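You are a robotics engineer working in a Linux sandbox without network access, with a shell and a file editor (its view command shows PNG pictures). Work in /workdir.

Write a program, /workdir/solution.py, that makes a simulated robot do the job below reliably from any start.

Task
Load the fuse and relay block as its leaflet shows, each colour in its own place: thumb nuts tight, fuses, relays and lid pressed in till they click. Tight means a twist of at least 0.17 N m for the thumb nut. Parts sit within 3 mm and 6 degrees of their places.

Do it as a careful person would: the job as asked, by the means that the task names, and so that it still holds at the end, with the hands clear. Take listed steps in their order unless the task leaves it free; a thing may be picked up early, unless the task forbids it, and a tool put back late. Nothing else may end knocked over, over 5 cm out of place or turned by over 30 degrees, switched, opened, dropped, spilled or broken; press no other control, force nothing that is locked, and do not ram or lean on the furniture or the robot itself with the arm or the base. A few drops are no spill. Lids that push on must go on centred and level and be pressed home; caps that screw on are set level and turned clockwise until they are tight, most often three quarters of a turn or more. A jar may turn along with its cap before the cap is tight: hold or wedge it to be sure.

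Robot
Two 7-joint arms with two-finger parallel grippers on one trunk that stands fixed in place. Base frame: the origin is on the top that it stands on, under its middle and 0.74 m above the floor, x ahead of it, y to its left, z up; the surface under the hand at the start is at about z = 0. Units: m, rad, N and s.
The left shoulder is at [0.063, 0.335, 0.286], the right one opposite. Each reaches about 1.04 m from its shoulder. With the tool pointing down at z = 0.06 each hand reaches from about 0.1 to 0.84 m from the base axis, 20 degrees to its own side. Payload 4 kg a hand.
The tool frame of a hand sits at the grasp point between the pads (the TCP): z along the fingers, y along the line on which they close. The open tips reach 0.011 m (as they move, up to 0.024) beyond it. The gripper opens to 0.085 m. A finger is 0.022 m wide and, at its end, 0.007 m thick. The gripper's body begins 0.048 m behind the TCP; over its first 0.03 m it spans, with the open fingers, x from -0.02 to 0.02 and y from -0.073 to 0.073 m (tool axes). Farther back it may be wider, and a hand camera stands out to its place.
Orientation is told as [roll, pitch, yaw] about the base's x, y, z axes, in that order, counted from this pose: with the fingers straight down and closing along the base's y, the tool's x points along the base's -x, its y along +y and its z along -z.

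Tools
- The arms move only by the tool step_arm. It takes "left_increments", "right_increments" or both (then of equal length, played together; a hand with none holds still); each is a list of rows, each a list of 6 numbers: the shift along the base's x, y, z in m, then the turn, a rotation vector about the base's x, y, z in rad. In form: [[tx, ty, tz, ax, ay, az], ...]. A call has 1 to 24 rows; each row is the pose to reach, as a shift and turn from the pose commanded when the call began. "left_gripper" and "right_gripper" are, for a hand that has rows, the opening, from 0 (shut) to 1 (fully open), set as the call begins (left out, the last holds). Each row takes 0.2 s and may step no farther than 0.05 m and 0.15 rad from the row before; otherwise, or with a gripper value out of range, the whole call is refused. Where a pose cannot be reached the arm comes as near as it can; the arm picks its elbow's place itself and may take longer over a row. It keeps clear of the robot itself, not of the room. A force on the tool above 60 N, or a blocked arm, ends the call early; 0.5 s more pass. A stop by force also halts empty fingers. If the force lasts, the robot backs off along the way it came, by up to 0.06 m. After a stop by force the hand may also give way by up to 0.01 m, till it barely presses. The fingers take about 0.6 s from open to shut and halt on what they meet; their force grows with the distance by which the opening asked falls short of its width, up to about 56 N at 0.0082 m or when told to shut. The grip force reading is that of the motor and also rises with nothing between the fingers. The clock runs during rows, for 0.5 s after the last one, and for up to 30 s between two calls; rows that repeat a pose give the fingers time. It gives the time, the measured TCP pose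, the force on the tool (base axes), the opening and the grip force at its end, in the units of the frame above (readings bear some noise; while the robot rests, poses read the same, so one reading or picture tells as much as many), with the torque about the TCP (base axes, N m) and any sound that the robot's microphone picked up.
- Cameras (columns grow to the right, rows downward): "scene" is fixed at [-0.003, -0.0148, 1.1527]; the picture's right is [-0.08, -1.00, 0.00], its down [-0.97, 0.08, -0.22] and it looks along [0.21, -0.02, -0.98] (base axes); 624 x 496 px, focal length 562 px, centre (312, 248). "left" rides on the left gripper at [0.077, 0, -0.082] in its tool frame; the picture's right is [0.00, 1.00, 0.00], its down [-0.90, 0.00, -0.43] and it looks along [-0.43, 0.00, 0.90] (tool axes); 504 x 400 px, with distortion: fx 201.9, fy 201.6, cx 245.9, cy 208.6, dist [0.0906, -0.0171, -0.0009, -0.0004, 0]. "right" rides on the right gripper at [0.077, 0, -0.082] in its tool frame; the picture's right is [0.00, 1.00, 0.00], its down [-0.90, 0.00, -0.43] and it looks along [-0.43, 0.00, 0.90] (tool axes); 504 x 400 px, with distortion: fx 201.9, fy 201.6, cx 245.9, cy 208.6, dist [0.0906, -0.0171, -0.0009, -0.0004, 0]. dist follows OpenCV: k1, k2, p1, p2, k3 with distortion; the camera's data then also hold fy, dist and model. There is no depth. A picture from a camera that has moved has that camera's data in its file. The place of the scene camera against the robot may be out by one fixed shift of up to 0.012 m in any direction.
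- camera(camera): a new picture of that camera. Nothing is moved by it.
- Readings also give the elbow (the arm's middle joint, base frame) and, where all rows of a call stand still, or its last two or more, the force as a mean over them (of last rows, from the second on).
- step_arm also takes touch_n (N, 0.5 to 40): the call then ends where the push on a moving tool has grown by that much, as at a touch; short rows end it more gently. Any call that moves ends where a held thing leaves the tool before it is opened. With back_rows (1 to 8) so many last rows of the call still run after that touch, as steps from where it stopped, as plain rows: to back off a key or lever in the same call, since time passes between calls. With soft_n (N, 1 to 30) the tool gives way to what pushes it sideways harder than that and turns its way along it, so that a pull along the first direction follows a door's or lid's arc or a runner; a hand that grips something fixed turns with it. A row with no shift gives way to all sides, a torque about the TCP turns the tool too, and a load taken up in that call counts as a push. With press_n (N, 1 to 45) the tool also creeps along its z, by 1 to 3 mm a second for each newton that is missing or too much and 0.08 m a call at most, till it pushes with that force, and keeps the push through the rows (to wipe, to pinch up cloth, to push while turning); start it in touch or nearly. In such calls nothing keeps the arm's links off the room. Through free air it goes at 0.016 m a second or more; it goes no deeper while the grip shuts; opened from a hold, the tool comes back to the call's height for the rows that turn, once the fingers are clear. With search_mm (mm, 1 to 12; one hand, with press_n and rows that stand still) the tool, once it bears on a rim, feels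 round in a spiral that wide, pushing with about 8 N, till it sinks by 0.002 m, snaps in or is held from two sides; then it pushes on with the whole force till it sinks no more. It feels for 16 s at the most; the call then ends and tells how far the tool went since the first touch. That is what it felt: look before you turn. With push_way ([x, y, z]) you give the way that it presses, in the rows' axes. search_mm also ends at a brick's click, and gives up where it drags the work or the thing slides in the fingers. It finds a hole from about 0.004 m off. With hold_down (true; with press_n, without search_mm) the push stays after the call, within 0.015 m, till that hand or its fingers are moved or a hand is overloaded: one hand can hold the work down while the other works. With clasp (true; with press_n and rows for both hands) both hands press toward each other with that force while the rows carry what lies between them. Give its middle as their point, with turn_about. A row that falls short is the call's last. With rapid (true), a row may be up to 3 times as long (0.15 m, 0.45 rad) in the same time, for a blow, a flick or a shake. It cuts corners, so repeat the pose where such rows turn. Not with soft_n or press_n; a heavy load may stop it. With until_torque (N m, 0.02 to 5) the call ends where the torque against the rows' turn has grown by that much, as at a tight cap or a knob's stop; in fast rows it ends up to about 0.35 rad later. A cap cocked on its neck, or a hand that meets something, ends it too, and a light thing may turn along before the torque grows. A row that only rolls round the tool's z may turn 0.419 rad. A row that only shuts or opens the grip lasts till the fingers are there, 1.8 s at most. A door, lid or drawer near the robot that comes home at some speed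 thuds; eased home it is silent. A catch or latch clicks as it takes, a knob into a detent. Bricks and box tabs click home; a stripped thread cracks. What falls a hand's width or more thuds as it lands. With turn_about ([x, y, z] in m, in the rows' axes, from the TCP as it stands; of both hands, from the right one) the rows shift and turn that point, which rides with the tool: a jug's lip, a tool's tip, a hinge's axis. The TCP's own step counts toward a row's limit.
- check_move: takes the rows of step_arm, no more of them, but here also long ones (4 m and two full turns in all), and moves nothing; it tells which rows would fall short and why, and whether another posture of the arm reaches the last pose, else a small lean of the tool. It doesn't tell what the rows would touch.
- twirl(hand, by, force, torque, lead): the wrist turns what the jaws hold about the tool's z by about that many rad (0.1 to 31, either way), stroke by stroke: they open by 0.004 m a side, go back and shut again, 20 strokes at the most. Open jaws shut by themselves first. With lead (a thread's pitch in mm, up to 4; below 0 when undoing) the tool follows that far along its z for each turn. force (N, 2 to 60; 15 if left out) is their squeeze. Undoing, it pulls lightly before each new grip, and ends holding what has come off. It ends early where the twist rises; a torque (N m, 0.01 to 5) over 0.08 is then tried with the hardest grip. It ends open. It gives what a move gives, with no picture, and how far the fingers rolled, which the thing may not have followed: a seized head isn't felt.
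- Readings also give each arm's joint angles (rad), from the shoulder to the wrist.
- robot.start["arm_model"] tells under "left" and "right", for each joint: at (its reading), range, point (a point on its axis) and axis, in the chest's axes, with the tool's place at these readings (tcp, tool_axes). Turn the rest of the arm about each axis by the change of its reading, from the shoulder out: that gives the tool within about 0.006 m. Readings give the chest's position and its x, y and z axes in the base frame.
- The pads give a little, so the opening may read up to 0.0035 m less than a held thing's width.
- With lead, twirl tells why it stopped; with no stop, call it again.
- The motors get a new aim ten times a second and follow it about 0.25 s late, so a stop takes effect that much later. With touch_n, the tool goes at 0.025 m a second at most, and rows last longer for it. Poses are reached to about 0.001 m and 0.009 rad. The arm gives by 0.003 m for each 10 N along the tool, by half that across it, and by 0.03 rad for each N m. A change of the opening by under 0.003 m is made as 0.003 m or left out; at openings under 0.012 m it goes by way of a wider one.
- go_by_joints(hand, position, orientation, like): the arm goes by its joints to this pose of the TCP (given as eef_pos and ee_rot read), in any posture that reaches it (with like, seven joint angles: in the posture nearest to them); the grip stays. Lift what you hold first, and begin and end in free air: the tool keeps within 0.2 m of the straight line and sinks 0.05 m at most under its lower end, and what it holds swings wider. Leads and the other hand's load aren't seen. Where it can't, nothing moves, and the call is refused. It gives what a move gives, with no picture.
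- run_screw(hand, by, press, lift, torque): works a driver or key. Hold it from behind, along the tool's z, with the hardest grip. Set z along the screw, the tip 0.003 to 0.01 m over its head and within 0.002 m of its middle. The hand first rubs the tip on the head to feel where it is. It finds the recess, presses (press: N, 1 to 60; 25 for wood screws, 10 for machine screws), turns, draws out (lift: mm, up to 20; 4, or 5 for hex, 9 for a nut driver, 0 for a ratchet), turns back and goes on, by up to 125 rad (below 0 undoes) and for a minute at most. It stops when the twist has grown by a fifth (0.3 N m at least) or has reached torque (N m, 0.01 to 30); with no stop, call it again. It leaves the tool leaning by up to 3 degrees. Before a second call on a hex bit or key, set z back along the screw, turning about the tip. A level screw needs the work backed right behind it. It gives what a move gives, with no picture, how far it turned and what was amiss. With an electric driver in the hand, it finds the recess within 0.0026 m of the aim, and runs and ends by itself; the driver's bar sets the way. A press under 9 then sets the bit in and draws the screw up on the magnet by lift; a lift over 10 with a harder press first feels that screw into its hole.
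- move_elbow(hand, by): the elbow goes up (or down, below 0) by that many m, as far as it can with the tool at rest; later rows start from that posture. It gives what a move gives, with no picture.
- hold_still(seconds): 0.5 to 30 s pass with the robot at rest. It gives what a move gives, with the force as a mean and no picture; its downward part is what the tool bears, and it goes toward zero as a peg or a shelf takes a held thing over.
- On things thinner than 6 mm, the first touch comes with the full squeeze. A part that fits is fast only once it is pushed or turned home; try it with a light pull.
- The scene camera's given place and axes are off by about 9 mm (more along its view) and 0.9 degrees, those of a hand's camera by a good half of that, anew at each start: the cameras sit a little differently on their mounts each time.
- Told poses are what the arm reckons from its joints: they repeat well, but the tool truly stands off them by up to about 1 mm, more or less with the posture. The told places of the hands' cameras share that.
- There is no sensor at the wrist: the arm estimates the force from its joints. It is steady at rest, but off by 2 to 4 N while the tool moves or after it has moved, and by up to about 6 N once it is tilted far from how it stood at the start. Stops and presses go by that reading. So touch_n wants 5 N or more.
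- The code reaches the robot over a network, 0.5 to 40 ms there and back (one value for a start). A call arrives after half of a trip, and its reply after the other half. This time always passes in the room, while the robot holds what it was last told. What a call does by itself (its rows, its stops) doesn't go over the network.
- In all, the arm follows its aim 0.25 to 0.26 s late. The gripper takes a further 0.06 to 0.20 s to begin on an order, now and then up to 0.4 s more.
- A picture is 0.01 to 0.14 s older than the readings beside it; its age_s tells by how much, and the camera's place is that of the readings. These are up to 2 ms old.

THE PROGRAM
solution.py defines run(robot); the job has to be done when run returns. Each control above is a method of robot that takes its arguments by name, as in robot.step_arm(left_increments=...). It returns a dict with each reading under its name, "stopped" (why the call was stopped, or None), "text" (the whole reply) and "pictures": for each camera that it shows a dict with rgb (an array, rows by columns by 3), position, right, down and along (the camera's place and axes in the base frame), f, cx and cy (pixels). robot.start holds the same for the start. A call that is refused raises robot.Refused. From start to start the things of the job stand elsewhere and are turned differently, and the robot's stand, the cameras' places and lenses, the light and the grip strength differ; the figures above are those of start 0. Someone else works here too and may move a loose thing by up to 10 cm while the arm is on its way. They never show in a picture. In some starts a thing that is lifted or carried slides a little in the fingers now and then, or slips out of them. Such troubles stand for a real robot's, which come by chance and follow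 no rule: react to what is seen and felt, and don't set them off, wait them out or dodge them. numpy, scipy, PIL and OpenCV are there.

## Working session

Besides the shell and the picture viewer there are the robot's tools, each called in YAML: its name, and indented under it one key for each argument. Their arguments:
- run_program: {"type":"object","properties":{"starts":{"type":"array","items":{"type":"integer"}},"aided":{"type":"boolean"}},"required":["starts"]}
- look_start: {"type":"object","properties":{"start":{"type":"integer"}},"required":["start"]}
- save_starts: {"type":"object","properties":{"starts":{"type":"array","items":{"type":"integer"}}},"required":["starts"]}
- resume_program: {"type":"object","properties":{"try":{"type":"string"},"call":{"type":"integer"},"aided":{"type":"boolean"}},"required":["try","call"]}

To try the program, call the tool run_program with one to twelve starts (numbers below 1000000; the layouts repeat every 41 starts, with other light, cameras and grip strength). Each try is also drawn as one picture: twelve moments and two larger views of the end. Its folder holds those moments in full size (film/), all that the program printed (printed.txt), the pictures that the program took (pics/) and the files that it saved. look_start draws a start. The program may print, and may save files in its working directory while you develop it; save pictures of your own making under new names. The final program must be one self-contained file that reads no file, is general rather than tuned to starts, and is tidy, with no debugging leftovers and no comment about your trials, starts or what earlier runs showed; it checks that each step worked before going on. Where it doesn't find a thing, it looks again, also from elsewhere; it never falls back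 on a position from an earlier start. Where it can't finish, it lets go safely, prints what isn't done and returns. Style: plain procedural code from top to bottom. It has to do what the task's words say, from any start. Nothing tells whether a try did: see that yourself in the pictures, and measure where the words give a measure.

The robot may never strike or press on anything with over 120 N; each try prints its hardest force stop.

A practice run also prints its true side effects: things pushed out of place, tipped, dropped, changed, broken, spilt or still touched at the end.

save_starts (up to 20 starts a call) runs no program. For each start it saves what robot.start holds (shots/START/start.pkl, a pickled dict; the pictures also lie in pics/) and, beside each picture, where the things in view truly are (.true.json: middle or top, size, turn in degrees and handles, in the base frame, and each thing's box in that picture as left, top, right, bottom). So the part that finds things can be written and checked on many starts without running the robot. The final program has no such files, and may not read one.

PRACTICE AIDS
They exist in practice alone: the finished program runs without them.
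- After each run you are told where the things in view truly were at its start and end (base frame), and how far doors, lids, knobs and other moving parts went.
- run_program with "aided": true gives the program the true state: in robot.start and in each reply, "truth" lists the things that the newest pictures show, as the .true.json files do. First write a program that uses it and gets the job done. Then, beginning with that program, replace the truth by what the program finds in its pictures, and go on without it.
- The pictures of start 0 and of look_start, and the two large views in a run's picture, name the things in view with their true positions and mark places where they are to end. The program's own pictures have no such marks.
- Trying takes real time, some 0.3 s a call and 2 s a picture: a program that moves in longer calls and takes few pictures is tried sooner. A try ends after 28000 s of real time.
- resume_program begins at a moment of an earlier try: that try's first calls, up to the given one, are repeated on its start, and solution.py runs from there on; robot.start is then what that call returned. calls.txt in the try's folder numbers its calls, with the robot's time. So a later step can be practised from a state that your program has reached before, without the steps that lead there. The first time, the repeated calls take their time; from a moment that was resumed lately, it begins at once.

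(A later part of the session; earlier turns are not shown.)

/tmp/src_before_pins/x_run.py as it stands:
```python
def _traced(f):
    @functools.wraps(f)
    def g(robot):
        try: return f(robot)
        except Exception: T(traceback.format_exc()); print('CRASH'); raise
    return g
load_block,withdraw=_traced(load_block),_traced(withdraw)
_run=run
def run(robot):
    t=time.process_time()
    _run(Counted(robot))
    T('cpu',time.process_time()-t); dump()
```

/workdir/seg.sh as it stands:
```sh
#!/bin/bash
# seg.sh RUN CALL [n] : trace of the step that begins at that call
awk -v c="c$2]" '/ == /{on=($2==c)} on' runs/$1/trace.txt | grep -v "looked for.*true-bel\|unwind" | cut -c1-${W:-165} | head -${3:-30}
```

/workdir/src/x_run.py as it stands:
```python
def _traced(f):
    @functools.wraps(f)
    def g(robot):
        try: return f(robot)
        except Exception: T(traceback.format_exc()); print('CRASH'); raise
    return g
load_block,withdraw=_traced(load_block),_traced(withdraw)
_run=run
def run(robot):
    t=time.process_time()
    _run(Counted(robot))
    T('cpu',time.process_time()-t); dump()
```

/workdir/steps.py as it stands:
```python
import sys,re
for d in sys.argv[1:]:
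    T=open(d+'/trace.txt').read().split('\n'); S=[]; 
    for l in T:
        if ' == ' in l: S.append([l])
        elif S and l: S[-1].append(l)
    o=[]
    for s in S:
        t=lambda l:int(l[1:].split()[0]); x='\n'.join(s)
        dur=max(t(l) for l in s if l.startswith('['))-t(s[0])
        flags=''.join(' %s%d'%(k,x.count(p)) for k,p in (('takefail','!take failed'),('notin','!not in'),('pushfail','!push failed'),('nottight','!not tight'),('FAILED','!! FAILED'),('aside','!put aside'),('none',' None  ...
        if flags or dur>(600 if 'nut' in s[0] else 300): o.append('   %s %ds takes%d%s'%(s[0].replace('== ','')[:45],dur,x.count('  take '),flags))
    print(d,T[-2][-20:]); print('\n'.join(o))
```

resume_program:
  try: "041_start141"
  call: 444
  aided: true

```text
start 141: the program ran to its end; ended at 2063 s after 538 calls; force stops 0; side effects: none; picture: runs/043_start141/film.png
truly, at the start (base frame, m): main fuse middle [0.395, 0.239, 0.007], turned -2.0 degrees; maxi fuse middle [0.306, -0.454, 0.005], turned -19.0 degrees; maxi fuse middle [0.305, -0.132, 0.006], turned -165.0 degrees; maxi fuse middle [0.493, -0.167, 0.005], turned -170.0 degrees; maxi fuse middle [0.463, -0.005, 0.005], turned -28.0 degrees; maxi fuse middle [0.547, -0.35, 0.005], turned 155.0 degrees; maxi fuse middle [0.196, -0.003, 0.005], turned 118.0 degrees; maxi fuse middle [0.441, -0.119, 0.005], turned 95.0 degrees; maxi fuse middle [0.193, -0.387, 0.005], turned -65.0 degrees; plug-in relay middle [0.467, 0.074, 0.011], turned -29.0 degrees; plug-in relay middle [0.463, -0.072, 0.011], turned 62.0 degrees; plug-in relay middle [0.356, -0.135, 0.013], turned -108.0 degrees; plug-in relay middle [0.093, -0.234, 0.011], turned -48.0 degrees; plug-in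 relay middle [0.616, -0.286, 0.011], turned -161.0 degrees; plug-in relay middle [0.435, -0.173, 0.011], turned -33.0 degrees; thumb nut middle [0.187, 0.376, 0.013], turned -110.0 degrees
truly, at the end (base frame, m): main fuse middle [0.377, 0.062, 0.059], turned -90.0 degrees; maxi fuse middle [0.274, 0.111, 0.042], turned -90.0 degrees; maxi fuse middle [0.274, 0.083, 0.042], turned -90.0 degrees; maxi fuse middle [0.32, 0.027, 0.042], turned 90.0 degrees; maxi fuse middle [0.32, 0.083, 0.041], turned 90.0 degrees; maxi fuse middle [0.32, 0.111, 0.042], turned -90.0 degrees; maxi fuse middle [0.274, 0.027, 0.042], turned -90.0 degrees; maxi fuse middle [0.32, 0.055, 0.042], turned -90.0 degrees; maxi fuse middle [0.274, 0.055, 0.041], turned 90.0 degrees; plug-in relay middle [0.325, -0.08, 0.046], turned -90.0 degrees; plug-in relay middle [0.374, -0.03, 0.046], turned -90.0 degrees; plug-in relay middle [0.325, -0.03, 0.046], turned -90.0 degrees; plug-in relay middle [0.276, -0.029, 0.046], turned -90.0 degrees; plug-in relay middle [0.276, -0.08, 0.046], turned -90.0 degrees; plug-in relay middle [0.374, -0.08, 0.046], turned -90.0 degrees; thumb nut middle [0.377, 0.036, 0.066], turned 42.0 degrees
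```

```bash
cd /workdir && ./seg.sh 043_start141 444 45; python3 steps.py runs/043_start141; tail -2 runs/043_start141/printed.txt
```

```text
[1116 c444] == green fuse [-51.0, 73.0]
[1126 c453]   closer [303.7, -132.5, 4.5] up[1.0, 0.0, 0.0] true-bel [1.3, 0.5, 1.5] tilt 94 yaw -165.0
[1126 c453]   !nudge green fuse [303.7, -132.5, 4.5] up[1.0, 0.0, 0.0] ('left', [318.4, -162.0, 27.9], [0.15, 0.26, -0.96], [-20.8, 12.0, 0.0])
[1170 c465]       step p [298.7, -156.6, 29.4] F [-0.8, -2.4, 1.0] w 0.0 | stopped in row 9 (left hand): TOUCH
[1172 c467]   !lost green fuse [284.0, -127.1, 6.0] True
[1206 c487]   closer [295.2, -127.9, 4.5] up[1.0, 0.0, 0.0] true-bel [0.8, -0.1, 1.5] tilt 93 yaw -172.0
[1206 c487]   !nudge green fuse [295.2, -127.9, 4.5] up[1.0, 0.0, 0.0] ('left', [315.4, -152.6, 28.7], [0.0, 0.56, -0.83], [-104.0, 0.0, 0.0])
[1232 c494]   !lost green fuse [190.8, -127.6, 3.8] True
[1255 c513]   closer [240.5, -126.5, 4.5] up[1.0, 0.0, 0.0] true-bel [0.5, -0.5, 0.5] tilt 90 yaw -16.0
[1255 c513]   !nudge green fuse [240.5, -126.5, 4.5] up[1.0, 0.0, 0.0] ('left', [262.2, -147.2, 30.0], [-0.11, 0.4, -0.91], [-55.4, 32.0, 0.0])
[1273 c519]   !lost green fuse [185.2, -94.8, 5.6] True
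[1303 c539]   closer [199.0, -104.1, 4.5] up[1.0, 0.0, 0.0] true-bel [1.0, 0.1, 0.5] tilt 90 yaw -20.0
[1303 c539]   take left stage [199.0, -104.1, 4.5] up[1.0, 0.0, 0.0] v2.0 w29 gap8 tilt0
[1310 c543]     refit [-0.2, 0.1, 0.0] 1.5deg fill 0.82 true-bel [1.2, -0.1, 0.5] tilt 90 yaw -20.0
[1328 c554]     refit [-0.6, 0.6, 0.0] 0.9deg fill 0.86 true-bel [0.3, -0.2, 0.5] tilt 90 yaw 90.0
[1328 c554]     set down True [455.3, 249.6, 4.5] [-0.6, 0.6, 0.0]
[1328 c554]   take left direct [454.7, 250.2, 4.5] up[1.0, 0.0, 0.0] v0.2 w29 gap8 tilt60
[1335 c558]     refit [-0.3, 0.4, 0.0] 1.0deg fill 0.89 true-bel [0.6, -0.5, 0.5] tilt 90 yaw 90.0
[1350 c566]     held: seen [0, 0, 0] 0mrad true-bel [-0.0, 0.0, 0.5] tilt 1 yaw -91.0
[1355 c568]     in [0.5, -0.5, 1.5]
[1362 c573]       step p [273.6, 83.1, 87.8] F [-3.9, 2.6, 0.9] w 0.0 | stopped in row 11 (left hand): TOUCH
[1367 c575]     push from 5.6 to 0.2 F [-2.9, 4.1, 22.5] drift [0.0, 0.0] 0.017
runs/043_start141 63 c982] cpu 79.4401
```

```bash
cd /workdir && ./build.sh src/90_run.py src/x_log.py src/x_run.py && du -sh runs && df -h /workdir | tail -1
```

```text
3.7G	runs
/dev/vda        252G  5.4G   76G   7% /
```

run_program:
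  starts: [166,168,169,171,172,174,175,176,177,178,180,183]
  aided: true

```text
start 166: the program ran to its end; ended at 1746 s after 793 calls; force stops 0; side effects: none; picture: runs/044_start166/film.png
truly, at the start (base frame, m): main fuse middle [0.132, 0.221, 0.007], turned -174.0 degrees; maxi fuse middle [0.094, -0.18, 0.005], turned 51.0 degrees; maxi fuse middle [0.569, -0.262, 0.005], turned -86.0 degrees; maxi fuse middle [0.202, -0.14, 0.005], turned 180.0 degrees; maxi fuse middle [0.079, -0.245, 0.005], turned 38.0 degrees; maxi fuse middle [0.453, -0.098, 0.005], turned 39.0 degrees; maxi fuse middle [0.111, 0.07, 0.005], turned 42.0 degrees; maxi fuse middle [0.393, -0.383, 0.005], turned -179.0 degrees; maxi fuse middle [0.207, -0.026, 0.005], turned -157.0 degrees; plug-in relay middle [0.142, -0.313, 0.011], turned 128.0 degrees; plug-in relay middle [0.461, -0.428, 0.011], turned -60.0 degrees; plug-in relay middle [0.46, 0.141, 0.011], turned -34.0 degrees; plug-in relay middle [0.202, -0.389, 0.011], turned 73.0 degrees; plug-in relay middle [0.275, -0.394, 0.011], turned -155.0 degrees; plug-in relay middle [0.472, -0.029, 0.011], turned 136.0 degrees; thumb nut middle [0.45, 0.309, 0.013], turned -1.0 degrees
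truly, at the end (base frame, m): main fuse middle [0.378, 0.111, 0.059], turned 90.0 degrees; maxi fuse middle [0.274, 0.161, 0.042], turned -90.0 degrees; maxi fuse middle [0.274, 0.133, 0.042], turned -90.0 degrees; maxi fuse middle [0.32, 0.077, 0.042], turned -90.0 degrees; maxi fuse middle [0.32, 0.133, 0.042], turned -90.0 degrees; maxi fuse middle [0.32, 0.161, 0.042], turned -90.0 degrees; maxi fuse middle [0.274, 0.077, 0.042], turned -90.0 degrees; maxi fuse middle [0.32, 0.105, 0.041], turned -90.0 degrees; maxi fuse middle [0.274, 0.105, 0.042], turned -90.0 degrees; plug-in relay middle [0.325, -0.03, 0.046], turned -90.0 degrees; plug-in relay middle [0.374, 0.02, 0.046], turned -90.0 degrees; plug-in relay middle [0.325, 0.02, 0.046], turned -90.0 degrees; plug-in relay middle [0.276, 0.02, 0.046], turned -90.0 degrees; plug-in relay middle [0.276, -0.03, 0.046], turned -90.0 degrees; plug-in relay middle [0.374, -0.03, 0.046], turned -90.0 degrees; thumb nut middle [0.377, 0.137, 0.066], turned 140.0 degrees
The block is loaded and its lid is on.

start 168: the program ran to its end; ended at 1895 s after 852 calls; force stops 0; side effects: none; picture: runs/044_start168/film.png
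truly, at the start (base frame, m): main fuse middle [0.364, 0.37, 0.007], turned 150.0 degrees; maxi fuse middle [0.057, -0.134, 0.005], turned -100.0 degrees; maxi fuse middle [0.157, 0.062, 0.005], turned 10.0 degrees; maxi fuse middle [0.195, -0.107, 0.005], turned 179.0 degrees; maxi fuse middle [0.342, -0.339, 0.005], turned 12.0 degrees; maxi fuse middle [0.191, -0.027, 0.005], turned -136.0 degrees; maxi fuse middle [0.478, -0.289, 0.005], turned 5.0 degrees; maxi fuse middle [0.456, 0.107, 0.005], turned 50.0 degrees; maxi fuse middle [0.483, 0.034, 0.005], turned -120.0 degrees; plug-in relay middle [0.377, -0.28, 0.011], turned 103.0 degrees; plug-in relay middle [0.555, -0.142, 0.011], turned 58.0 degrees; plug-in relay middle [0.274, 0.001, 0.011], turned -110.0 degrees; plug-in relay middle [0.154, 0.152, 0.011], turned 42.0 degrees; plug-in relay middle [0.1, -0.022, 0.011], turned 41.0 degrees; plug-in relay middle [0.423, -0.017, 0.011], turned 4.0 degrees; thumb nut middle [0.141, 0.263, 0.013], turned 43.0 degrees
truly, at the end (base frame, m): main fuse middle [0.377, 0.212, 0.059], turned 90.0 degrees; maxi fuse middle [0.274, 0.261, 0.041], turned -90.0 degrees; maxi fuse middle [0.32, 0.261, 0.042], turned -90.0 degrees; maxi fuse middle [0.274, 0.205, 0.041], turned -90.0 degrees; maxi fuse middle [0.274, 0.177, 0.041], turned -90.0 degrees; maxi fuse middle [0.274, 0.233, 0.042], turned -90.0 degrees; maxi fuse middle [0.32, 0.233, 0.041], turned -90.0 degrees; maxi fuse middle [0.32, 0.205, 0.042], turned -90.0 degrees; maxi fuse middle [0.32, 0.177, 0.042], turned -90.0 degrees; plug-in relay middle [0.325, 0.07, 0.046], turned -90.0 degrees; plug-in relay middle [0.276, 0.07, 0.046], turned -90.0 degrees; plug-in relay middle [0.325, 0.12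, 0.046], turned -90.0 degrees; plug-in relay middle [0.276, 0.12, 0.046], turned -90.0 degrees; plug-in relay middle [0.374, 0.12, 0.046], turned 90.0 degrees; plug-in relay middle [0.374, 0.07, 0.046], turned -90.0 degrees; thumb nut middle [0.377, 0.186, 0.066], turned -166.0 degrees
The block is loaded and its lid is on.

start 169: the program ran to its end; ended at 1725 s after 790 calls; force stops 0; side effects: none; picture: runs/044_start169/film.png
truly, at the start (base frame, m): main fuse middle [0.229, 0.112, 0.007], turned -22.0 degrees; maxi fuse middle [0.24, -0.479, 0.005], turned -9.0 degrees; maxi fuse middle [0.599, -0.411, 0.005], turned -154.0 degrees; maxi fuse middle [0.187, -0.316, 0.005], turned 63.0 degrees; maxi fuse middle [0.201, -0.204, 0.005], turned 87.0 degrees; maxi fuse middle [0.135, -0.394, 0.005], turned -109.0 degrees; maxi fuse middle [0.5, -0.051, 0.005], turned 28.0 degrees; maxi fuse middle [0.373, -0.518, 0.005], turned 17.0 degrees; maxi fuse middle [0.298, -0.495, 0.005], turned 24.0 degrees; plug-in relay middle [0.433, -0.209, 0.011], turned 149.0 degrees; plug-in relay middle [0.127, -0.129, 0.011], turned -8.0 degrees; plug-in relay middle [0.606, -0.319, 0.011], turned 82.0 degrees; plug-in relay middle [0.188, -0.129, 0.011], turned 55.0 degrees; plug-in relay middle [0.473, -0.522, 0.011], turned -117.0 degrees; plug-in relay middle [0.181, -0.467, 0.011], turned -90.0 degrees; thumb nut middle [0.126, 0.256, 0.013], turned 65.0 degrees
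truly, at the end (base frame, m): main fuse middle [0.377, 0.012, 0.059], turned -90.0 degrees; maxi fuse middle [0.274, 0.061, 0.041], turned 90.0 degrees; maxi fuse middle [0.274, 0.033, 0.042], turned -90.0 degrees; maxi fuse middle [0.274, 0.005, 0.042], turned -90.0 degrees; maxi fuse middle [0.32, 0.033, 0.042], turned -90.0 degrees; maxi fuse middle [0.32, 0.061, 0.041], turned -90.0 degrees; maxi fuse middle [0.274, -0.023, 0.042], turned -90.0 degrees; maxi fuse middle [0.32, 0.005, 0.042], turned 90.0 degrees; maxi fuse middle [0.32, -0.023, 0.042], turned 90.0 degrees; plug-in relay middle [0.325, -0.129, 0.046], turned -90.0 degrees; plug-in relay middle [0.374, -0.08, 0.046], turned -90.0 degrees; plug-in relay middle [0.374, -0.129, 0.046], turned -90.0 degrees; plug-in relay middle [0.276, -0.08, 0.046], turned -90.0 degrees; plug-in relay middle [0.276, -0.13, 0.046], turned -90.0 degrees; plug-in relay middle [0.325, -0.079, 0.046], turned -90.0 degrees; thumb nut middle [0.377, -0.014, 0.066], turned 168.0 degrees
The block is loaded and its lid is on.

start 171: the program ran to its end; ended at 1832 s after 846 calls; force stops 0; side effects: none; picture: runs/044_start171/film.png
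truly, at the start (base frame, m): maxi fuse middle [0.187, -0.093, 0.005], turned -10.0 degrees; maxi fuse middle [0.137, 0.109, 0.005], turned 110.0 degrees; maxi fuse middle [0.211, 0.091, 0.005], turned -174.0 degrees; maxi fuse middle [0.094, -0.164, 0.005], turned 115.0 degrees; maxi fuse middle [0.547, -0.281, 0.005], turned 83.0 degrees; maxi fuse middle [0.228, 0.002, 0.005], turned -90.0 degrees; maxi fuse middle [0.563, -0.246, 0.005], turned -47.0 degrees; maxi fuse middle [0.206, 0.253, 0.005], turned 18.0 degrees; plug-in relay middle [0.464, 0.061, 0.011], turned -95.0 degrees; plug-in relay middle [0.455, -0.001, 0.011], turned 151.0 degrees; plug-in relay middle [0.593, -0.143, 0.011], turned 32.0 degrees; plug-in relay middle [0.417, -0.078, 0.025], turned -90.0 degrees; plug-in relay middle [0.399, -0.291, 0.011], turned -142.0 degrees; plug-in relay middle [0.329, -0.314, 0.011], turned -109.0 degrees; thumb nut middle [0.449, 0.191, 0.013], turned 173.0 degrees; thumb nut middle [0.238, 0.567, 0.013], turned 83.0 degrees
truly, at the end (base frame, m): main fuse middle [0.377, 0.211, 0.059], turned 89.0 degrees; maxi fuse middle [0.274, 0.261, 0.041], turned -90.0 degrees; maxi fuse middle [0.32, 0.261, 0.041], turned -90.0 degrees; maxi fuse middle [0.274, 0.205, 0.042], turned -90.0 degrees; maxi fuse middle [0.274, 0.177, 0.041], turned -90.0 degrees; maxi fuse middle [0.274, 0.233, 0.042], turned -90.0 degrees; maxi fuse middle [0.32, 0.233, 0.041], turned -90.0 degrees; maxi fuse middle [0.32, 0.205, 0.042], turned -90.0 degrees; maxi fuse middle [0.32, 0.177, 0.041], turned -90.0 degrees; plug-in relay middle [0.276, 0.12, 0.046], turned -90.0 degrees; plug-in relay middle [0.276, 0.07, 0.046], turned -90.0 degrees; plug-in relay middle [0.374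, 0.07, 0.046], turned -90.0 degrees; plug-in relay middle [0.325, 0.07, 0.046], turned 90.0 degrees; plug-in relay middle [0.374, 0.12, 0.046], turned -90.0 degrees; plug-in relay middle [0.325, 0.12, 0.046], turned -90.0 degrees; thumb nut middle [0.377, 0.236, 0.066], turned 125.0 degrees
The block is loaded and its lid is on.

start 172: the program ran to its end; ended at 1857 s after 850 calls; force stops 0; side effects: none; picture: runs/044_start172/film.png
truly, at the start (base frame, m): main fuse middle [0.468, 0.031, 0.007], turned 167.0 degrees; maxi fuse middle [0.65, -0.382, 0.005], turned -110.0 degrees; maxi fuse middle [0.144, -0.287, 0.005], turned -112.0 degrees; maxi fuse middle [0.481, -0.163, 0.005], turned -59.0 degrees; maxi fuse middle [0.161, -0.052, 0.005], turned 177.0 degrees; maxi fuse middle [0.132, -0.208, 0.005], turned -58.0 degrees; maxi fuse middle [0.303, -0.466, 0.005], turned -30.0 degrees; maxi fuse middle [0.17, -0.108, 0.005], turned -167.0 degrees; maxi fuse middle [0.264, -0.185, 0.005], turned 156.0 degrees; plug-in relay middle [0.23, -0.513, 0.011], turned -93.0 degrees; plug-in relay middle [0.312, -0.52, 0.011], turned -95.0 degrees; plug-in relay middle [0.156, -0.389, 0.011], turned -66.0 degrees; plug-in relay middle [0.421, -0.179, 0.011], turned -139.0 degrees; plug-in relay middle [0.456, -0.093, 0.011], turned -168.0 degrees; plug-in relay middle [0.484, -0.48, 0.011], turned -133.0 degrees; thumb nut middle [0.274, 0.386, 0.013], turned 113.0 degrees
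truly, at the end (base frame, m): main fuse middle [0.377, 0.01, 0.059], turned 90.0 degrees; maxi fuse middle [0.274, 0.061, 0.042], turned -90.0 degrees; maxi fuse middle [0.32, 0.061, 0.041], turned -90.0 degrees; maxi fuse middle [0.32, -0.023, 0.042], turned 90.0 degrees; maxi fuse middle [0.274, -0.023, 0.042], turned -90.0 degrees; maxi fuse middle [0.274, 0.033, 0.041], turned -90.0 degrees; maxi fuse middle [0.32, 0.033, 0.042], turned 90.0 degrees; maxi fuse middle [0.32, 0.005, 0.041], turned 90.0 degrees; maxi fuse middle [0.274, 0.005, 0.041], turned -90.0 degrees; plug-in relay middle [0.276, -0.08, 0.046], turned -90.0 degrees; plug-in relay middle [0.374, -0.08, 0.046], turned -90.0 degrees; plug-in relay middle [0.325, -0.08, 0.046], turned -90.0 degrees; plug-in relay middle [0.325, -0.13, 0.046], turned -90.0 degrees; plug-in relay middle [0.276, -0.13, 0.046], turned -90.0 degrees; plug-in relay middle [0.374, -0.13, 0.047], turned 90.0 degrees; thumb nut middle [0.377, -0.014, 0.066], turned 37.0 degrees
The block is loaded and its lid is on.

start 174: the program ran to its end; ended at 1956 s after 916 calls; force stops 0; side effects: none; picture: runs/044_start174/film.png
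truly, at the start (base frame, m): main fuse middle [0.128, 0.198, 0.007], turned 4.0 degrees; maxi fuse middle [0.559, -0.106, 0.005], turned -156.0 degrees; maxi fuse middle [0.156, -0.067, 0.005], turned -20.0 degrees; maxi fuse middle [0.494, 0.004, 0.005], turned 15.0 degrees; maxi fuse middle [0.218, 0.005, 0.005], turned 28.0 degrees; maxi fuse middle [0.131, -0.223, 0.005], turned -76.0 degrees; maxi fuse middle [0.385, -0.281, 0.005], turned 141.0 degrees; maxi fuse middle [0.31, -0.272, 0.005], turned 110.0 degrees; maxi fuse middle [0.243, -0.293, 0.005], turned 46.0 degrees; plug-in relay middle [0.455, -0.303, 0.011], turned 123.0 degrees; plug-in relay middle [0.479, 0.096, 0.011], turned -115.0 degrees; plug-in relay middle [0.43, 0.026, 0.011], turned -146.0 degrees; plug-in relay middle [0.183, 0.142, 0.011], turned -56.0 degrees; plug-in relay middle [0.638, -0.125, 0.011], turned -11.0 degrees; plug-in relay middle [0.527, -0.174, 0.011], turned -66.0 degrees; thumb nut middle [0.43, 0.169, 0.013], turned -150.0 degrees
truly, at the end (base frame, m): main fuse middle [0.376, 0.212, 0.059], turned 90.0 degrees; maxi fuse middle [0.273, 0.261, 0.041], turned -90.0 degrees; maxi fuse middle [0.274, 0.233, 0.041], turned -90.0 degrees; maxi fuse middle [0.32, 0.177, 0.041], turned -90.0 degrees; maxi fuse middle [0.274, 0.177, 0.041], turned -90.0 degrees; maxi fuse middle [0.32, 0.261, 0.042], turned -90.0 degrees; maxi fuse middle [0.32, 0.233, 0.041], turned -90.0 degrees; maxi fuse middle [0.32, 0.205, 0.041], turned -90.0 degrees; maxi fuse middle [0.274, 0.205, 0.041], turned -90.0 degrees; plug-in relay middle [0.325, 0.07, 0.046], turned -90.0 degrees; plug-in relay middle [0.276, 0.07, 0.046], turned -90.0 degrees; plug-in relay middle [0.325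, 0.12, 0.046], turned -90.0 degrees; plug-in relay middle [0.276, 0.12, 0.046], turned -90.0 degrees; plug-in relay middle [0.374, 0.12, 0.046], turned -90.0 degrees; plug-in relay middle [0.374, 0.07, 0.046], turned -90.0 degrees; thumb nut middle [0.377, 0.237, 0.066], turned 13.0 degrees
The block is loaded and its lid is on.

start 175: the program ran to its end; ended at 2177 s after 1056 calls; force stops 0; side effects: none; picture: runs/044_start175/film.png
truly, at the start (base frame, m): main fuse middle [0.171, 0.503, 0.007], turned 85.0 degrees; maxi fuse middle [0.096, -0.236, 0.005], turned 35.0 degrees; maxi fuse middle [0.571, -0.256, 0.005], turned -70.0 degrees; maxi fuse middle [0.569, -0.183, 0.005], turned 16.0 degrees; maxi fuse middle [0.193, 0.157, 0.005], turned -54.0 degrees; maxi fuse middle [0.222, -0.279, 0.005], turned -76.0 degrees; maxi fuse middle [0.322, -0.124, 0.005], turned 131.0 degrees; maxi fuse middle [0.271, -0.39, 0.005], turned 43.0 degrees; maxi fuse middle [0.168, -0.215, 0.005], turned -9.0 degrees; plug-in relay middle [0.479, 0.002, 0.011], turned 27.0 degrees; plug-in relay middle [0.155, -0.047, 0.011], turned -46.0 degrees; plug-in relay middle [0.424, -0.424, 0.011], turned -84.0 degrees; plug-in relay middle [0.623, -0.195, 0.011], turned -5.0 degrees; plug-in relay middle [0.461, -0.094, 0.011], turned 155.0 degrees; plug-in relay middle [0.494, -0.39, 0.011], turned -131.0 degrees; thumb nut middle [0.159, 0.252, 0.013], turned -59.0 degrees
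truly, at the end (base frame, m): main fuse middle [0.376, 0.11, 0.059], turned -90.0 degrees; maxi fuse middle [0.274, 0.161, 0.043], turned -90.0 degrees; maxi fuse middle [0.32, 0.161, 0.042], turned -90.0 degrees; maxi fuse middle [0.274, 0.105, 0.042], turned 90.0 degrees; maxi fuse middle [0.274, 0.077, 0.041], turned -90.0 degrees; maxi fuse middle [0.274, 0.133, 0.042], turned -90.0 degrees; maxi fuse middle [0.32, 0.133, 0.042], turned 90.0 degrees; maxi fuse middle [0.32, 0.105, 0.042], turned -90.0 degrees; maxi fuse middle [0.32, 0.077, 0.042], turned -90.0 degrees; plug-in relay middle [0.276, 0.02, 0.046], turned -90.0 degrees; plug-in relay middle [0.276, -0.029, 0.046], turned -90.0 degrees; plug-in relay middle [0.325, 0.021, 0.046], turned -90.0 degrees; plug-in relay middle [0.325, -0.029, 0.046], turned -90.0 degrees; plug-in relay middle [0.374, 0.02, 0.046], turned -90.0 degrees; plug-in relay middle [0.374, -0.03, 0.046], turned 90.0 degrees; thumb nut middle [0.377, 0.086, 0.066], turned -178.0 degrees
The block is loaded and its lid is on.

start 176: the program ran to its end; ended at 1966 s after 929 calls; force stops 0; side effects: none; picture: runs/044_start176/film.png
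truly, at the start (base frame, m): main fuse middle [0.317, 0.362, 0.007], turned -128.0 degrees; maxi fuse middle [0.198, 0.047, 0.005], turned 36.0 degrees; maxi fuse middle [0.469, 0.085, 0.005], turned -176.0 degrees; maxi fuse middle [0.162, 0.156, 0.005], turned -127.0 degrees; maxi fuse middle [0.636, -0.106, 0.005], turned -32.0 degrees; maxi fuse middle [0.223, -0.062, 0.005], turned -126.0 degrees; maxi fuse middle [0.361, -0.305, 0.005], turned 2.0 degrees; maxi fuse middle [0.17, -0.032, 0.005], turned 29.0 degrees; maxi fuse middle [0.57, -0.132, 0.005], turned 10.0 degrees; plug-in relay middle [0.477, 0.174, 0.011], turned 38.0 degrees; plug-in relay middle [0.3, -0.309, 0.011], turned -59.0 degrees; plug-in relay middle [0.156, -0.316, 0.011], turned -170.0 degrees; plug-in relay middle [0.094, -0.179, 0.011], turned 121.0 degrees; plug-in relay middle [0.621, -0.182, 0.011], turned 98.0 degrees; plug-in relay middle [0.479, -0.308, 0.011], turned -54.0 degrees; thumb nut middle [0.141, 0.278, 0.013], turned -34.0 degrees
truly, at the end (base frame, m): main fuse middle [0.377, 0.211, 0.059], turned -90.0 degrees; maxi fuse middle [0.274, 0.261, 0.042], turned -90.0 degrees; maxi fuse middle [0.32, 0.261, 0.042], turned -90.0 degrees; maxi fuse middle [0.274, 0.205, 0.042], turned -90.0 degrees; maxi fuse middle [0.274, 0.177, 0.041], turned -90.0 degrees; maxi fuse middle [0.274, 0.233, 0.041], turned -90.0 degrees; maxi fuse middle [0.32, 0.233, 0.042], turned -90.0 degrees; maxi fuse middle [0.32, 0.205, 0.042], turned -90.0 degrees; maxi fuse middle [0.32, 0.177, 0.042], turned -90.0 degrees; plug-in relay middle [0.276, 0.12, 0.046], turned -90.0 degrees; plug-in relay middle [0.276, 0.071, 0.046], turned -90.0 degrees; plug-in relay middle [0.374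, 0.07, 0.047], turned -90.0 degrees; plug-in relay middle [0.325, 0.07, 0.046], turned -90.0 degrees; plug-in relay middle [0.374, 0.121, 0.046], turned -90.0 degrees; plug-in relay middle [0.325, 0.12, 0.046], turned 90.0 degrees; thumb nut middle [0.377, 0.186, 0.066], turned -14.0 degrees
The block is loaded and its lid is on.

start 177: the program ran to its end; ended at 2041 s after 945 calls; force stops 0; side effects: none; picture: runs/044_start177/film.png
truly, at the start (base frame, m): main fuse middle [0.467, 0.218, 0.007], turned 164.0 degrees; maxi fuse middle [0.187, 0.113, 0.005], turned -63.0 degrees; maxi fuse middle [0.389, -0.278, 0.005], turned -11.0 degrees; maxi fuse middle [0.424, -0.011, 0.005], turned -165.0 degrees; maxi fuse middle [0.489, 0.139, 0.005], turned 71.0 degrees; maxi fuse middle [0.183, 0.048, 0.005], turned -67.0 degrees; maxi fuse middle [0.19, -0.069, 0.005], turned 34.0 degrees; maxi fuse middle [0.181, 0.25, 0.005], turned 8.0 degrees; maxi fuse middle [0.459, -0.343, 0.005], turned 14.0 degrees; plug-in relay middle [0.128, -0.031, 0.011], turned -87.0 degrees; plug-in relay middle [0.445, 0.068, 0.011], turned 76.0 degrees; plug-in relay middle [0.627, -0.108, 0.011], turned 114.0 degrees; plug-in relay middle [0.335, -0.332, 0.011], turned 119.0 degrees; plug-in relay middle [0.168, -0.249, 0.011], turned -155.0 degrees; thumb nut middle [0.247, 0.453, 0.013], turned -106.0 degrees; thumb nut middle [0.257, 0.294, 0.013], turned 92.0 degrees
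truly, at the end (base frame, m): main fuse middle [0.377, 0.21, 0.059], turned -90.0 degrees; maxi fuse middle [0.274, 0.261, 0.041], turned -90.0 degrees; maxi fuse middle [0.32, 0.261, 0.041], turned 90.0 degrees; maxi fuse middle [0.274, 0.205, 0.042], turned -90.0 degrees; maxi fuse middle [0.32, 0.233, 0.042], turned -90.0 degrees; maxi fuse middle [0.274, 0.233, 0.041], turned -90.0 degrees; maxi fuse middle [0.274, 0.177, 0.042], turned -90.0 degrees; maxi fuse middle [0.32, 0.205, 0.041], turned -90.0 degrees; maxi fuse middle [0.32, 0.177, 0.041], turned -90.0 degrees; plug-in relay middle [0.276, 0.12, 0.046], turned -90.0 degrees; plug-in relay middle [0.276, 0.07, 0.046], turned -90.0 degrees; plug-in relay middle [0.374, 0.07, 0.046], turned -90.0 degrees; plug-in relay middle [0.325, 0.07, 0.046], turned -90.0 degrees; plug-in relay middle [0.374, 0.12, 0.046], turned -90.0 degrees; plug-in relay middle [0.325, 0.12, 0.047], turned -90.0 degrees; thumb nut middle [0.377, 0.186, 0.066], turned -144.0 degrees
The block is loaded and its lid is on.

start 178: the program ran to its end; ended at 1656 s after 749 calls; force stops 0; side effects: none; picture: runs/044_start178/film.png
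truly, at the start (base frame, m): main fuse middle [0.13, 0.137, 0.007], turned -144.0 degrees; maxi fuse middle [0.461, -0.034, 0.005], turned 58.0 degrees; maxi fuse middle [0.59, -0.226, 0.005], turned -165.0 degrees; maxi fuse middle [0.438, 0.222, 0.005], turned -85.0 degrees; maxi fuse middle [0.187, -0.199, 0.005], turned -166.0 degrees; maxi fuse middle [0.148, -0.278, 0.005], turned -8.0 degrees; maxi fuse middle [0.169, 0.007, 0.005], turned -38.0 degrees; maxi fuse middle [0.176, -0.352, 0.005], turned 1.0 degrees; maxi fuse middle [0.208, -0.11, 0.005], turned -16.0 degrees; plug-in relay middle [0.106, -0.162, 0.011], turned 46.0 degrees; plug-in relay middle [0.499, -0.373, 0.011], turned -108.0 degrees; plug-in relay middle [0.23, -0.428, 0.011], turned -158.0 degrees; plug-in relay middle [0.485, -0.107, 0.011], turned 166.0 degrees; plug-in relay middle [0.466, 0.044, 0.011], turned 53.0 degrees; plug-in relay middle [0.319, -0.412, 0.011], turned 20.0 degrees; thumb nut middle [0.432, 0.14, 0.013], turned -117.0 degrees
truly, at the end (base frame, m): main fuse middle [0.376, 0.111, 0.059], turned -90.0 degrees; maxi fuse middle [0.274, 0.161, 0.042], turned -90.0 degrees; maxi fuse middle [0.274, 0.133, 0.041], turned -90.0 degrees; maxi fuse middle [0.274, 0.105, 0.042], turned -90.0 degrees; maxi fuse middle [0.32, 0.133, 0.042], turned -90.0 degrees; maxi fuse middle [0.32, 0.161, 0.042], turned -90.0 degrees; maxi fuse middle [0.274, 0.077, 0.041], turned -90.0 degrees; maxi fuse middle [0.32, 0.105, 0.042], turned -90.0 degrees; maxi fuse middle [0.32, 0.077, 0.042], turned -90.0 degrees; plug-in relay middle [0.325, -0.03, 0.046], turned -90.0 degrees; plug-in relay middle [0.374, 0.02, 0.046], turned -90.0 degrees; plug-in relay middle [0.325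, 0.02, 0.046], turned -90.0 degrees; plug-in relay middle [0.276, 0.02, 0.047], turned -90.0 degrees; plug-in relay middle [0.276, -0.03, 0.046], turned -90.0 degrees; plug-in relay middle [0.374, -0.03, 0.046], turned -90.0 degrees; thumb nut middle [0.377, 0.086, 0.066], turned -122.0 degrees
The block is loaded and its lid is on.

start 180: the program ran to its end; ended at 1797 s after 819 calls; force stops 0; side effects: none; picture: runs/044_start180/film.png
truly, at the start (base frame, m): main fuse middle [0.469, 0.279, 0.007], turned 96.0 degrees; maxi fuse middle [0.08, -0.154, 0.005], turned 63.0 degrees; maxi fuse middle [0.213, -0.151, 0.005], turned -170.0 degrees; maxi fuse middle [0.232, -0.056, 0.005], turned -25.0 degrees; maxi fuse middle [0.13, 0.184, 0.005], turned 2.0 degrees; maxi fuse middle [0.64, -0.102, 0.005], turned -64.0 degrees; maxi fuse middle [0.156, 0.028, 0.005], turned -10.0 degrees; maxi fuse middle [0.163, 0.237, 0.005], turned 151.0 degrees; maxi fuse middle [0.112, -0.059, 0.005], turned -176.0 degrees; plug-in relay middle [0.426, 0.015, 0.011], turned 153.0 degrees; plug-in relay middle [0.378, -0.328, 0.011], turned 134.0 degrees; plug-in relay middle [0.478, -0.304, 0.011], turned 71.0 degrees; plug-in relay middle [0.119, -0.226, 0.011], turned -11.0 degrees; plug-in relay middle [0.53, -0.25, 0.011], turned -137.0 degrees; plug-in relay middle [0.471, 0.167, 0.011], turned 115.0 degrees; thumb nut middle [0.239, 0.497, 0.013], turned 101.0 degrees
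truly, at the end (base frame, m): main fuse middle [0.377, 0.212, 0.059], turned -90.0 degrees; maxi fuse middle [0.32, 0.205, 0.042], turned -90.0 degrees; maxi fuse middle [0.274, 0.233, 0.042], turned 90.0 degrees; maxi fuse middle [0.274, 0.205, 0.042], turned -90.0 degrees; maxi fuse middle [0.274, 0.177, 0.042], turned -90.0 degrees; maxi fuse middle [0.32, 0.261, 0.041], turned -90.0 degrees; maxi fuse middle [0.32, 0.233, 0.042], turned -90.0 degrees; maxi fuse middle [0.274, 0.261, 0.042], turned -90.0 degrees; maxi fuse middle [0.32, 0.177, 0.041], turned -90.0 degrees; plug-in relay middle [0.325, 0.07, 0.046], turned -90.0 degrees; plug-in relay middle [0.276, 0.07, 0.046], turned -90.0 degrees; plug-in relay middle [0.374, 0.07, 0.046], turned 90.0 degrees; plug-in relay middle [0.276, 0.12, 0.046], turned -90.0 degrees; plug-in relay middle [0.374, 0.12, 0.046], turned -90.0 degrees; plug-in relay middle [0.325, 0.12, 0.046], turned -90.0 degrees; thumb nut middle [0.377, 0.186, 0.066], turned 30.0 degrees
The block is loaded and its lid is on.

start 183: the program ran to its end; ended at 1773 s after 827 calls; force stops 0; side effects: none; picture: runs/044_start183/film.png
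truly, at the start (base frame, m): main fuse middle [0.464, 0.029, 0.007], turned 107.0 degrees; maxi fuse middle [0.464, -0.484, 0.005], turned -69.0 degrees; maxi fuse middle [0.391, -0.204, 0.005], turned 51.0 degrees; maxi fuse middle [0.167, -0.031, 0.005], turned 161.0 degrees; maxi fuse middle [0.439, -0.076, 0.005], turned -138.0 degrees; maxi fuse middle [0.643, -0.357, 0.005], turned 158.0 degrees; maxi fuse middle [0.068, -0.173, 0.005], turned 16.0 degrees; maxi fuse middle [0.235, -0.18, 0.005], turned -104.0 degrees; maxi fuse middle [0.173, -0.262, 0.005], turned -27.0 degrees; plug-in relay middle [0.482, -0.136, 0.011], turned -70.0 degrees; plug-in relay middle [0.121, -0.091, 0.011], turned 5.0 degrees; plug-in relay middle [0.483, -0.212, 0.011], turned 176.0 degrees; plug-in relay middle [0.176, -0.411, 0.011], turned -40.0 degrees; plug-in relay middle [0.273, -0.517, 0.011], turned 164.0 degrees; plug-in relay middle [0.321, -0.199, 0.014], turned -58.0 degrees; thumb nut middle [0.394, 0.137, 0.013], turned 166.0 degrees
truly, at the end (base frame, m): main fuse middle [0.377, 0.012, 0.059], turned 90.0 degrees; maxi fuse middle [0.32, 0.005, 0.041], turned 90.0 degrees; maxi fuse middle [0.32, 0.061, 0.042], turned 90.0 degrees; maxi fuse middle [0.274, 0.005, 0.042], turned 90.0 degrees; maxi fuse middle [0.32, 0.033, 0.042], turned -90.0 degrees; maxi fuse middle [0.274, 0.033, 0.042], turned 90.0 degrees; maxi fuse middle [0.274, -0.023, 0.042], turned -90.0 degrees; maxi fuse middle [0.274, 0.061, 0.042], turned 90.0 degrees; maxi fuse middle [0.32, -0.023, 0.041], turned 90.0 degrees; plug-in relay middle [0.276, -0.08, 0.046], turned -90.0 degrees; plug-in relay middle [0.276, -0.13, 0.046], turned -90.0 degrees; plug-in relay middle [0.374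, -0.129, 0.046], turned -90.0 degrees; plug-in relay middle [0.325, -0.129, 0.046], turned -90.0 degrees; plug-in relay middle [0.374, -0.08, 0.046], turned -90.0 degrees; plug-in relay middle [0.325, -0.08, 0.046], turned -90.0 degrees; thumb nut middle [0.377, 0.037, 0.066], turned -40.0 degrees
The block is loaded and its lid is on.
```

```bash
cd /workdir; python3 steps.py runs/044_*; cat an.sh; grep -h "push failed\|not in\|!not\|left the tool" runs/044_*/trace.txt | cut -c1-150 | head -30
```

```text
runs/044_start166 46 c793] cpu 100.136
   [713 c205] green fuse [-5.0, 101.0] 140s takes4 takefail1
runs/044_start168 5 c852] cpu 109.1143
   [1792 c805] grey lid [0.0, 0.0] 103s takes2 notin1 aside1
runs/044_start169 5 c790] cpu 109.3649

runs/044_start171 2 c846] cpu 118.1015

runs/044_start172 6 c850] cpu 117.4686

runs/044_start174 6 c916] cpu 116.5892
   [1395 c592] purple relay [49.0, -89.7] 86s takes3 takefail1
runs/044_start175  c1056] cpu 145.5912

runs/044_start176 6 c929] cpu 111.3622
   [1466 c639] purple relay [49.0, -89.7] 122s takes3 takefail1 pushfail1
runs/044_start177 1 c945] cpu 119.4375

runs/044_start178 56 c749] cpu 89.5729

runs/044_start180 97 c819] cpu 92.8767

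runs/044_start183 73 c827] cpu 112.153

#!/bin/bash
# anomalies with the step they belong to
for d in "$@"; do echo "#### $d"; awk '/==/{h=$0; next} /!|unwind|refused|Trace|Error|short|limit|left the tool|thud|crack|looked|closer/{ if(h!=""){print h; h=""}; print }' $d/trace.txt | cut -c1-${W:-190} | head -${N:-40}; done
[753 c229]       step p [453.8, 242.5, 63.7] F [0.5, 0.0, -0.6] w 0.0 | stopped in row 2 (left hand): the held thing left the tool
[1837 c820]   !not in [-1.2, 0.3, 4.6]
[1144 c460]       step p [482.9, 28.6, 400.7] F [-0.2, -0.3, 0.3] w 0.0 | heard: thud stopped in row 13 (left hand): the held thing left the tool
[1144 c460]    !travel failed left [0.615, 0.246, 0.065] stopped in row 13 (left hand): the held thing left the tool; the commanded pose is now the me
[1523 c672]       step p [392.8, 45.0, 196.2] F [3.0, -2.3, -0.6] w 0.0 | stopped in row 15 (right hand): the held thing left the tool
[1523 c672]    !travel failed right [0.337, 0.12, 0.118] stopped in row 15 (right hand): the held thing left the tool; the commanded pose is now the m
[989 c359]       step p [234.8, -145.2, 129.8] F [-1.1, -1.3, 0.7] w 0.0 | heard: thud stopped in row 5 (left hand): the held thing left the tool
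[989 c359]    !travel failed left [0.538, 0.344, 0.065] stopped in row 5 (left hand): the held thing left the tool; the commanded pose is now the meas
[1839 c841]       step p [401.5, -409.2, 67.9] F [0.4, -0.8, 0.9] w 0.0 | stopped in row 5 (right hand): the held thing left the tool
[1839 c841]    !travel failed right [0.372, -0.386, 0.068] stopped in row 5 (right hand): the held thing left the tool; the commanded pose is now the 
[1879 c871]       step p [409.2, -391.7, 71.7] F [2.0, 0.0, 0.3] w 0.0 | stopped in row 4 (right hand): the held thing left the tool
[1879 c871]    !travel failed right [0.409, -0.386, 0.072] stopped in row 4 (right hand): the held thing left the tool; the commanded pose is now the 
[1353 c572]       step p [612.1, -176.5, 66.0] F [0.4, 0.0, 0.7] w 0.0 | stopped in row 5 (right hand): the held thing left the tool
[1353 c572]    !travel failed right [0.575, -0.165, 0.066] stopped in row 5 (right hand): the held thing left the tool; the commanded pose is now the 
[1570 c697]   !push failed from 8.2 to 1.7 F [-2.2, 3.8, 52.9] drift [2.2, -2.8] 0.065
[1625 c734]       step p [426.8, -74.4, 153.3] F [1.2, 1.6, 0.1] w 0.0 | stopped in row 14 (right hand): the held thing left the tool
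[1625 c734]    !travel failed right [0.337, 0.12, 0.118] stopped in row 14 (right hand): the held thing left the tool; the commanded pose is now the m
```

View /workdir/runs/044_start175/film.png

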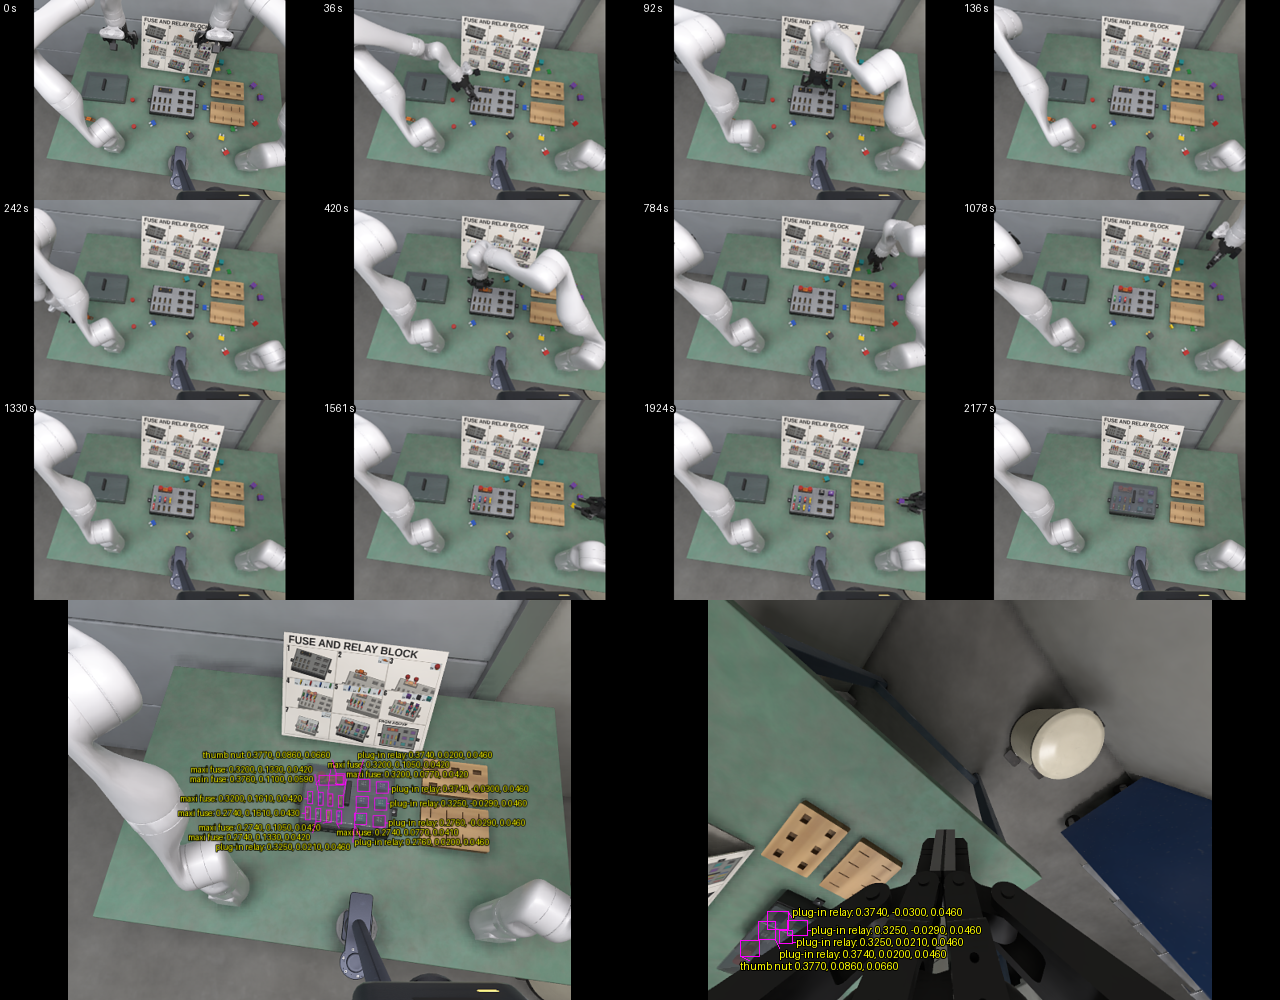

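```bash
cd /workdir && ./seg.sh 044_start176 639 40; ./seg.sh 044_start168 805 20
```

```text
[1466 c639] == purple relay [49.0, -89.7]
[1466 c639]   take right stage [156.5, -317.4, 11.0] up[1.0, 0.0, 0.0] v3.6 w28 gap8 tilt60
[1476 c643]     refit [-0.2, 0.4, 0.0] 0.4deg fill 0.77 true-bel [-0.3, 1.0, 0.0] tilt 90 yaw -170.0
[1483 c646]   !lost purple relay [156.3, -317.0, 11.0] False
[1483 c646]   !take failed
[1495 c655]   take left stage [156.2, -317.6, 11.0] up[1.0, 0.0, 0.0] v3.0 w38 gap8 tilt15
[1510 c661]     refit [-0.7, -0.6, 0.0] 1.0deg fill 0.86 true-bel [0.5, 2.2, 0.0] tilt 90 yaw -170.0
[1526 c672]     refit [-0.3, -0.6, 0.0] 0.5deg fill 0.86 true-bel [-0.1, 1.0, -0.0] tilt 90 yaw 180.0
[1526 c672]     set down True [175.4, -280.4, 11.0] [-0.3, -0.6, 0.0]
[1526 c672]   take left direct [175.1, -281.0, 11.0] up[1.0, 0.0, 0.0] v3.0 w28 gap8 tilt60
[1530 c675]     refit [0.5, -0.5, 0.0] 0.0deg fill 0.76 true-bel [-0.6, 1.5, -0.0] tilt 90 yaw 180.0
[1543 c682]     held: seen [0, 0, 0] 0mrad true-bel [0.5, 0.6, 1.5] tilt 1 yaw -90.0
[1548 c684]       step p [385.4, 70.4, 80.5] F [0.9, -0.4, 1.5] w 28.0 | stopped in row 13 (left hand): TOUCH
[1549 c685]     in [0.1, 0.2, 0.7]
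[1556 c691]       step p [373.7, 70.4, 96.4] F [0.1, 1.1, 3.2] w 0.0 | stopped in row 10 (left hand): TOUCH
[1570 c697]   !push failed from 8.2 to 1.7 F [-2.2, 3.8, 52.9] drift [2.2, -2.8] 0.065
[1586 c706]       step p [373.7, 69.9, 90.3] F [-0.1, 0.0, 2.2] w 0.0 | heard: snap stopped in row 12 (right hand): TOUCH
[1588 c707]     push from 2.1 to 1.8 F [-0.9, -0.3, 14.8] drift [-0.2, 0.4] 0.0
[1792 c805] == grey lid [0.0, 0.0]
[1792 c805]   take left direct [388.6, 560.4, 36.0] up[0.0, 0.0, 1.0] v3.0 w14 gap8 tilt0
[1802 c810]     refit [-1.3, -2.0, 0.0] 0.5deg fill 0.71 
[1814 c817]     held: seen [0, 0, 0] 0mrad 
[1820 c819]       step p [324.9, 160.5, 121.4] F [0.3, -2.2, 1.4] w 14.0 | stopped in row 9 (left hand): TOUCH
[1837 c820]       step p [324.3, 160.8, 120.7] F [-0.1, -2.9, 8.2] w 14.0 | the left tool went since the first touch: [-0.0005, 0.0003, -0.0001]
[1837 c820]   !not in [-1.2, 0.3, 4.6]
[1839 c822]   !put aside
[1848 c826]       step p [333.8, 479.9, 83.6] F [-0.6, -1.9, -1.1] w 14.0 | stopped in row 14 (left hand): TOUCH
[1850 c829]     refit [1.1, 0.3, 0.0] 0.0deg fill 0.72 
[1850 c829]     set down True [333.1, 480.2, 36.0] [1.1, 0.3, 0.0]
[1850 c829]   take left direct [334.2, 480.5, 36.0] up[0.0, 0.0, 1.0] v2.9 w14 gap8 tilt0
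[1857 c833]     refit [-1.0, -1.4, 0.0] 1.6deg fill 0.68 
[1870 c841]     held: seen [0, 0, 0] 0mrad 
[1876 c843]     in [-0.6, 0.0, -0.2]
[1884 c846]     push from 1.0 to -0.4 F [1.5, -2.2, 29.2] drift [-0.6, -0.2] 0.006
[1895 c852] cpu 109.1143
```

```bash
cd /workdir && for d in runs/03[489]_* runs/04[14]_* runs/023_* runs/021_*; do s=${d##*start}; l=$((s%41)); b=$(grep -m1 -i "block.*\[" $d/trace.txt | cut -c1-120); lid=$(grep -m1 "grey lid \[" $d/trace.txt | sed 's/.*grey lid//' | cut -c1-60); echo "$l|$b|$lid"; done | sort -n | awk -F'|' '!s[$1]++' | head -5; head -12 runs/044_start166/trace.txt | cut -c1-200
```

```text
0|| [439.1, 310.8, 36.0] up[0.0, 0.0, 1.0] None
1|| [391.2, 233.0, 36.0] up[0.0, 0.0, 1.0] None
2|| [399.8, 492.2, 36.0] up[0.0, 0.0, 1.0] None
3|| [443.8, 511.5, 36.0] up[0.0, 0.0, 1.0] None
4|| [386.8, 559.4, 36.0] up[0.0, 0.0, 1.0] None
[219 c121] ['green', 'blue', 'red', 'yellow', 'red', 'green', 'yellow', 'blue', 'black', 'purple', 'purple', 'teal', 'teal', 'black']
[219 c121]    wood rack [299.2, -240.4, 9.0] up[0.0, 0.0, 1.0] None
[219 c121]    wood rack [447.1, -240.4, 9.0] up[0.0, 0.0, 1.0] None
[219 c121]    grey lid [400.5, 491.6, 36.0] up[0.0, 0.0, 1.0] None
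[219 c121]    orange main fuse [132.9, 220.7, 7.0] up[0.0, 0.0, 1.0] None
[219 c121]    red thumb nut [227.3, 240.9, 12.5] up[0.0, 0.0, 1.0] None
[219 c121]    red thumb nut [450.2, 307.9, 12.5] up[0.0, 0.0, 1.0] None
[219 c121]    red fuse [394.2, -384.1, 4.5] up[1.0, 0.0, 0.0] None
[219 c121]    yellow fuse [201.5, -140.6, 4.5] up[1.0, 0.0, 0.0] None
[219 c121]    green fuse [453.2, -98.3, 4.5] up[1.0, 0.0, 0.0] None
[219 c121]    blue fuse [110.0, 69.1, 4.5] up[1.0, 0.0, 0.0] None
[219 c121]    red fuse [92.4, -180.6, 4.5] up[1.0, 0.0, 0.0] None
```

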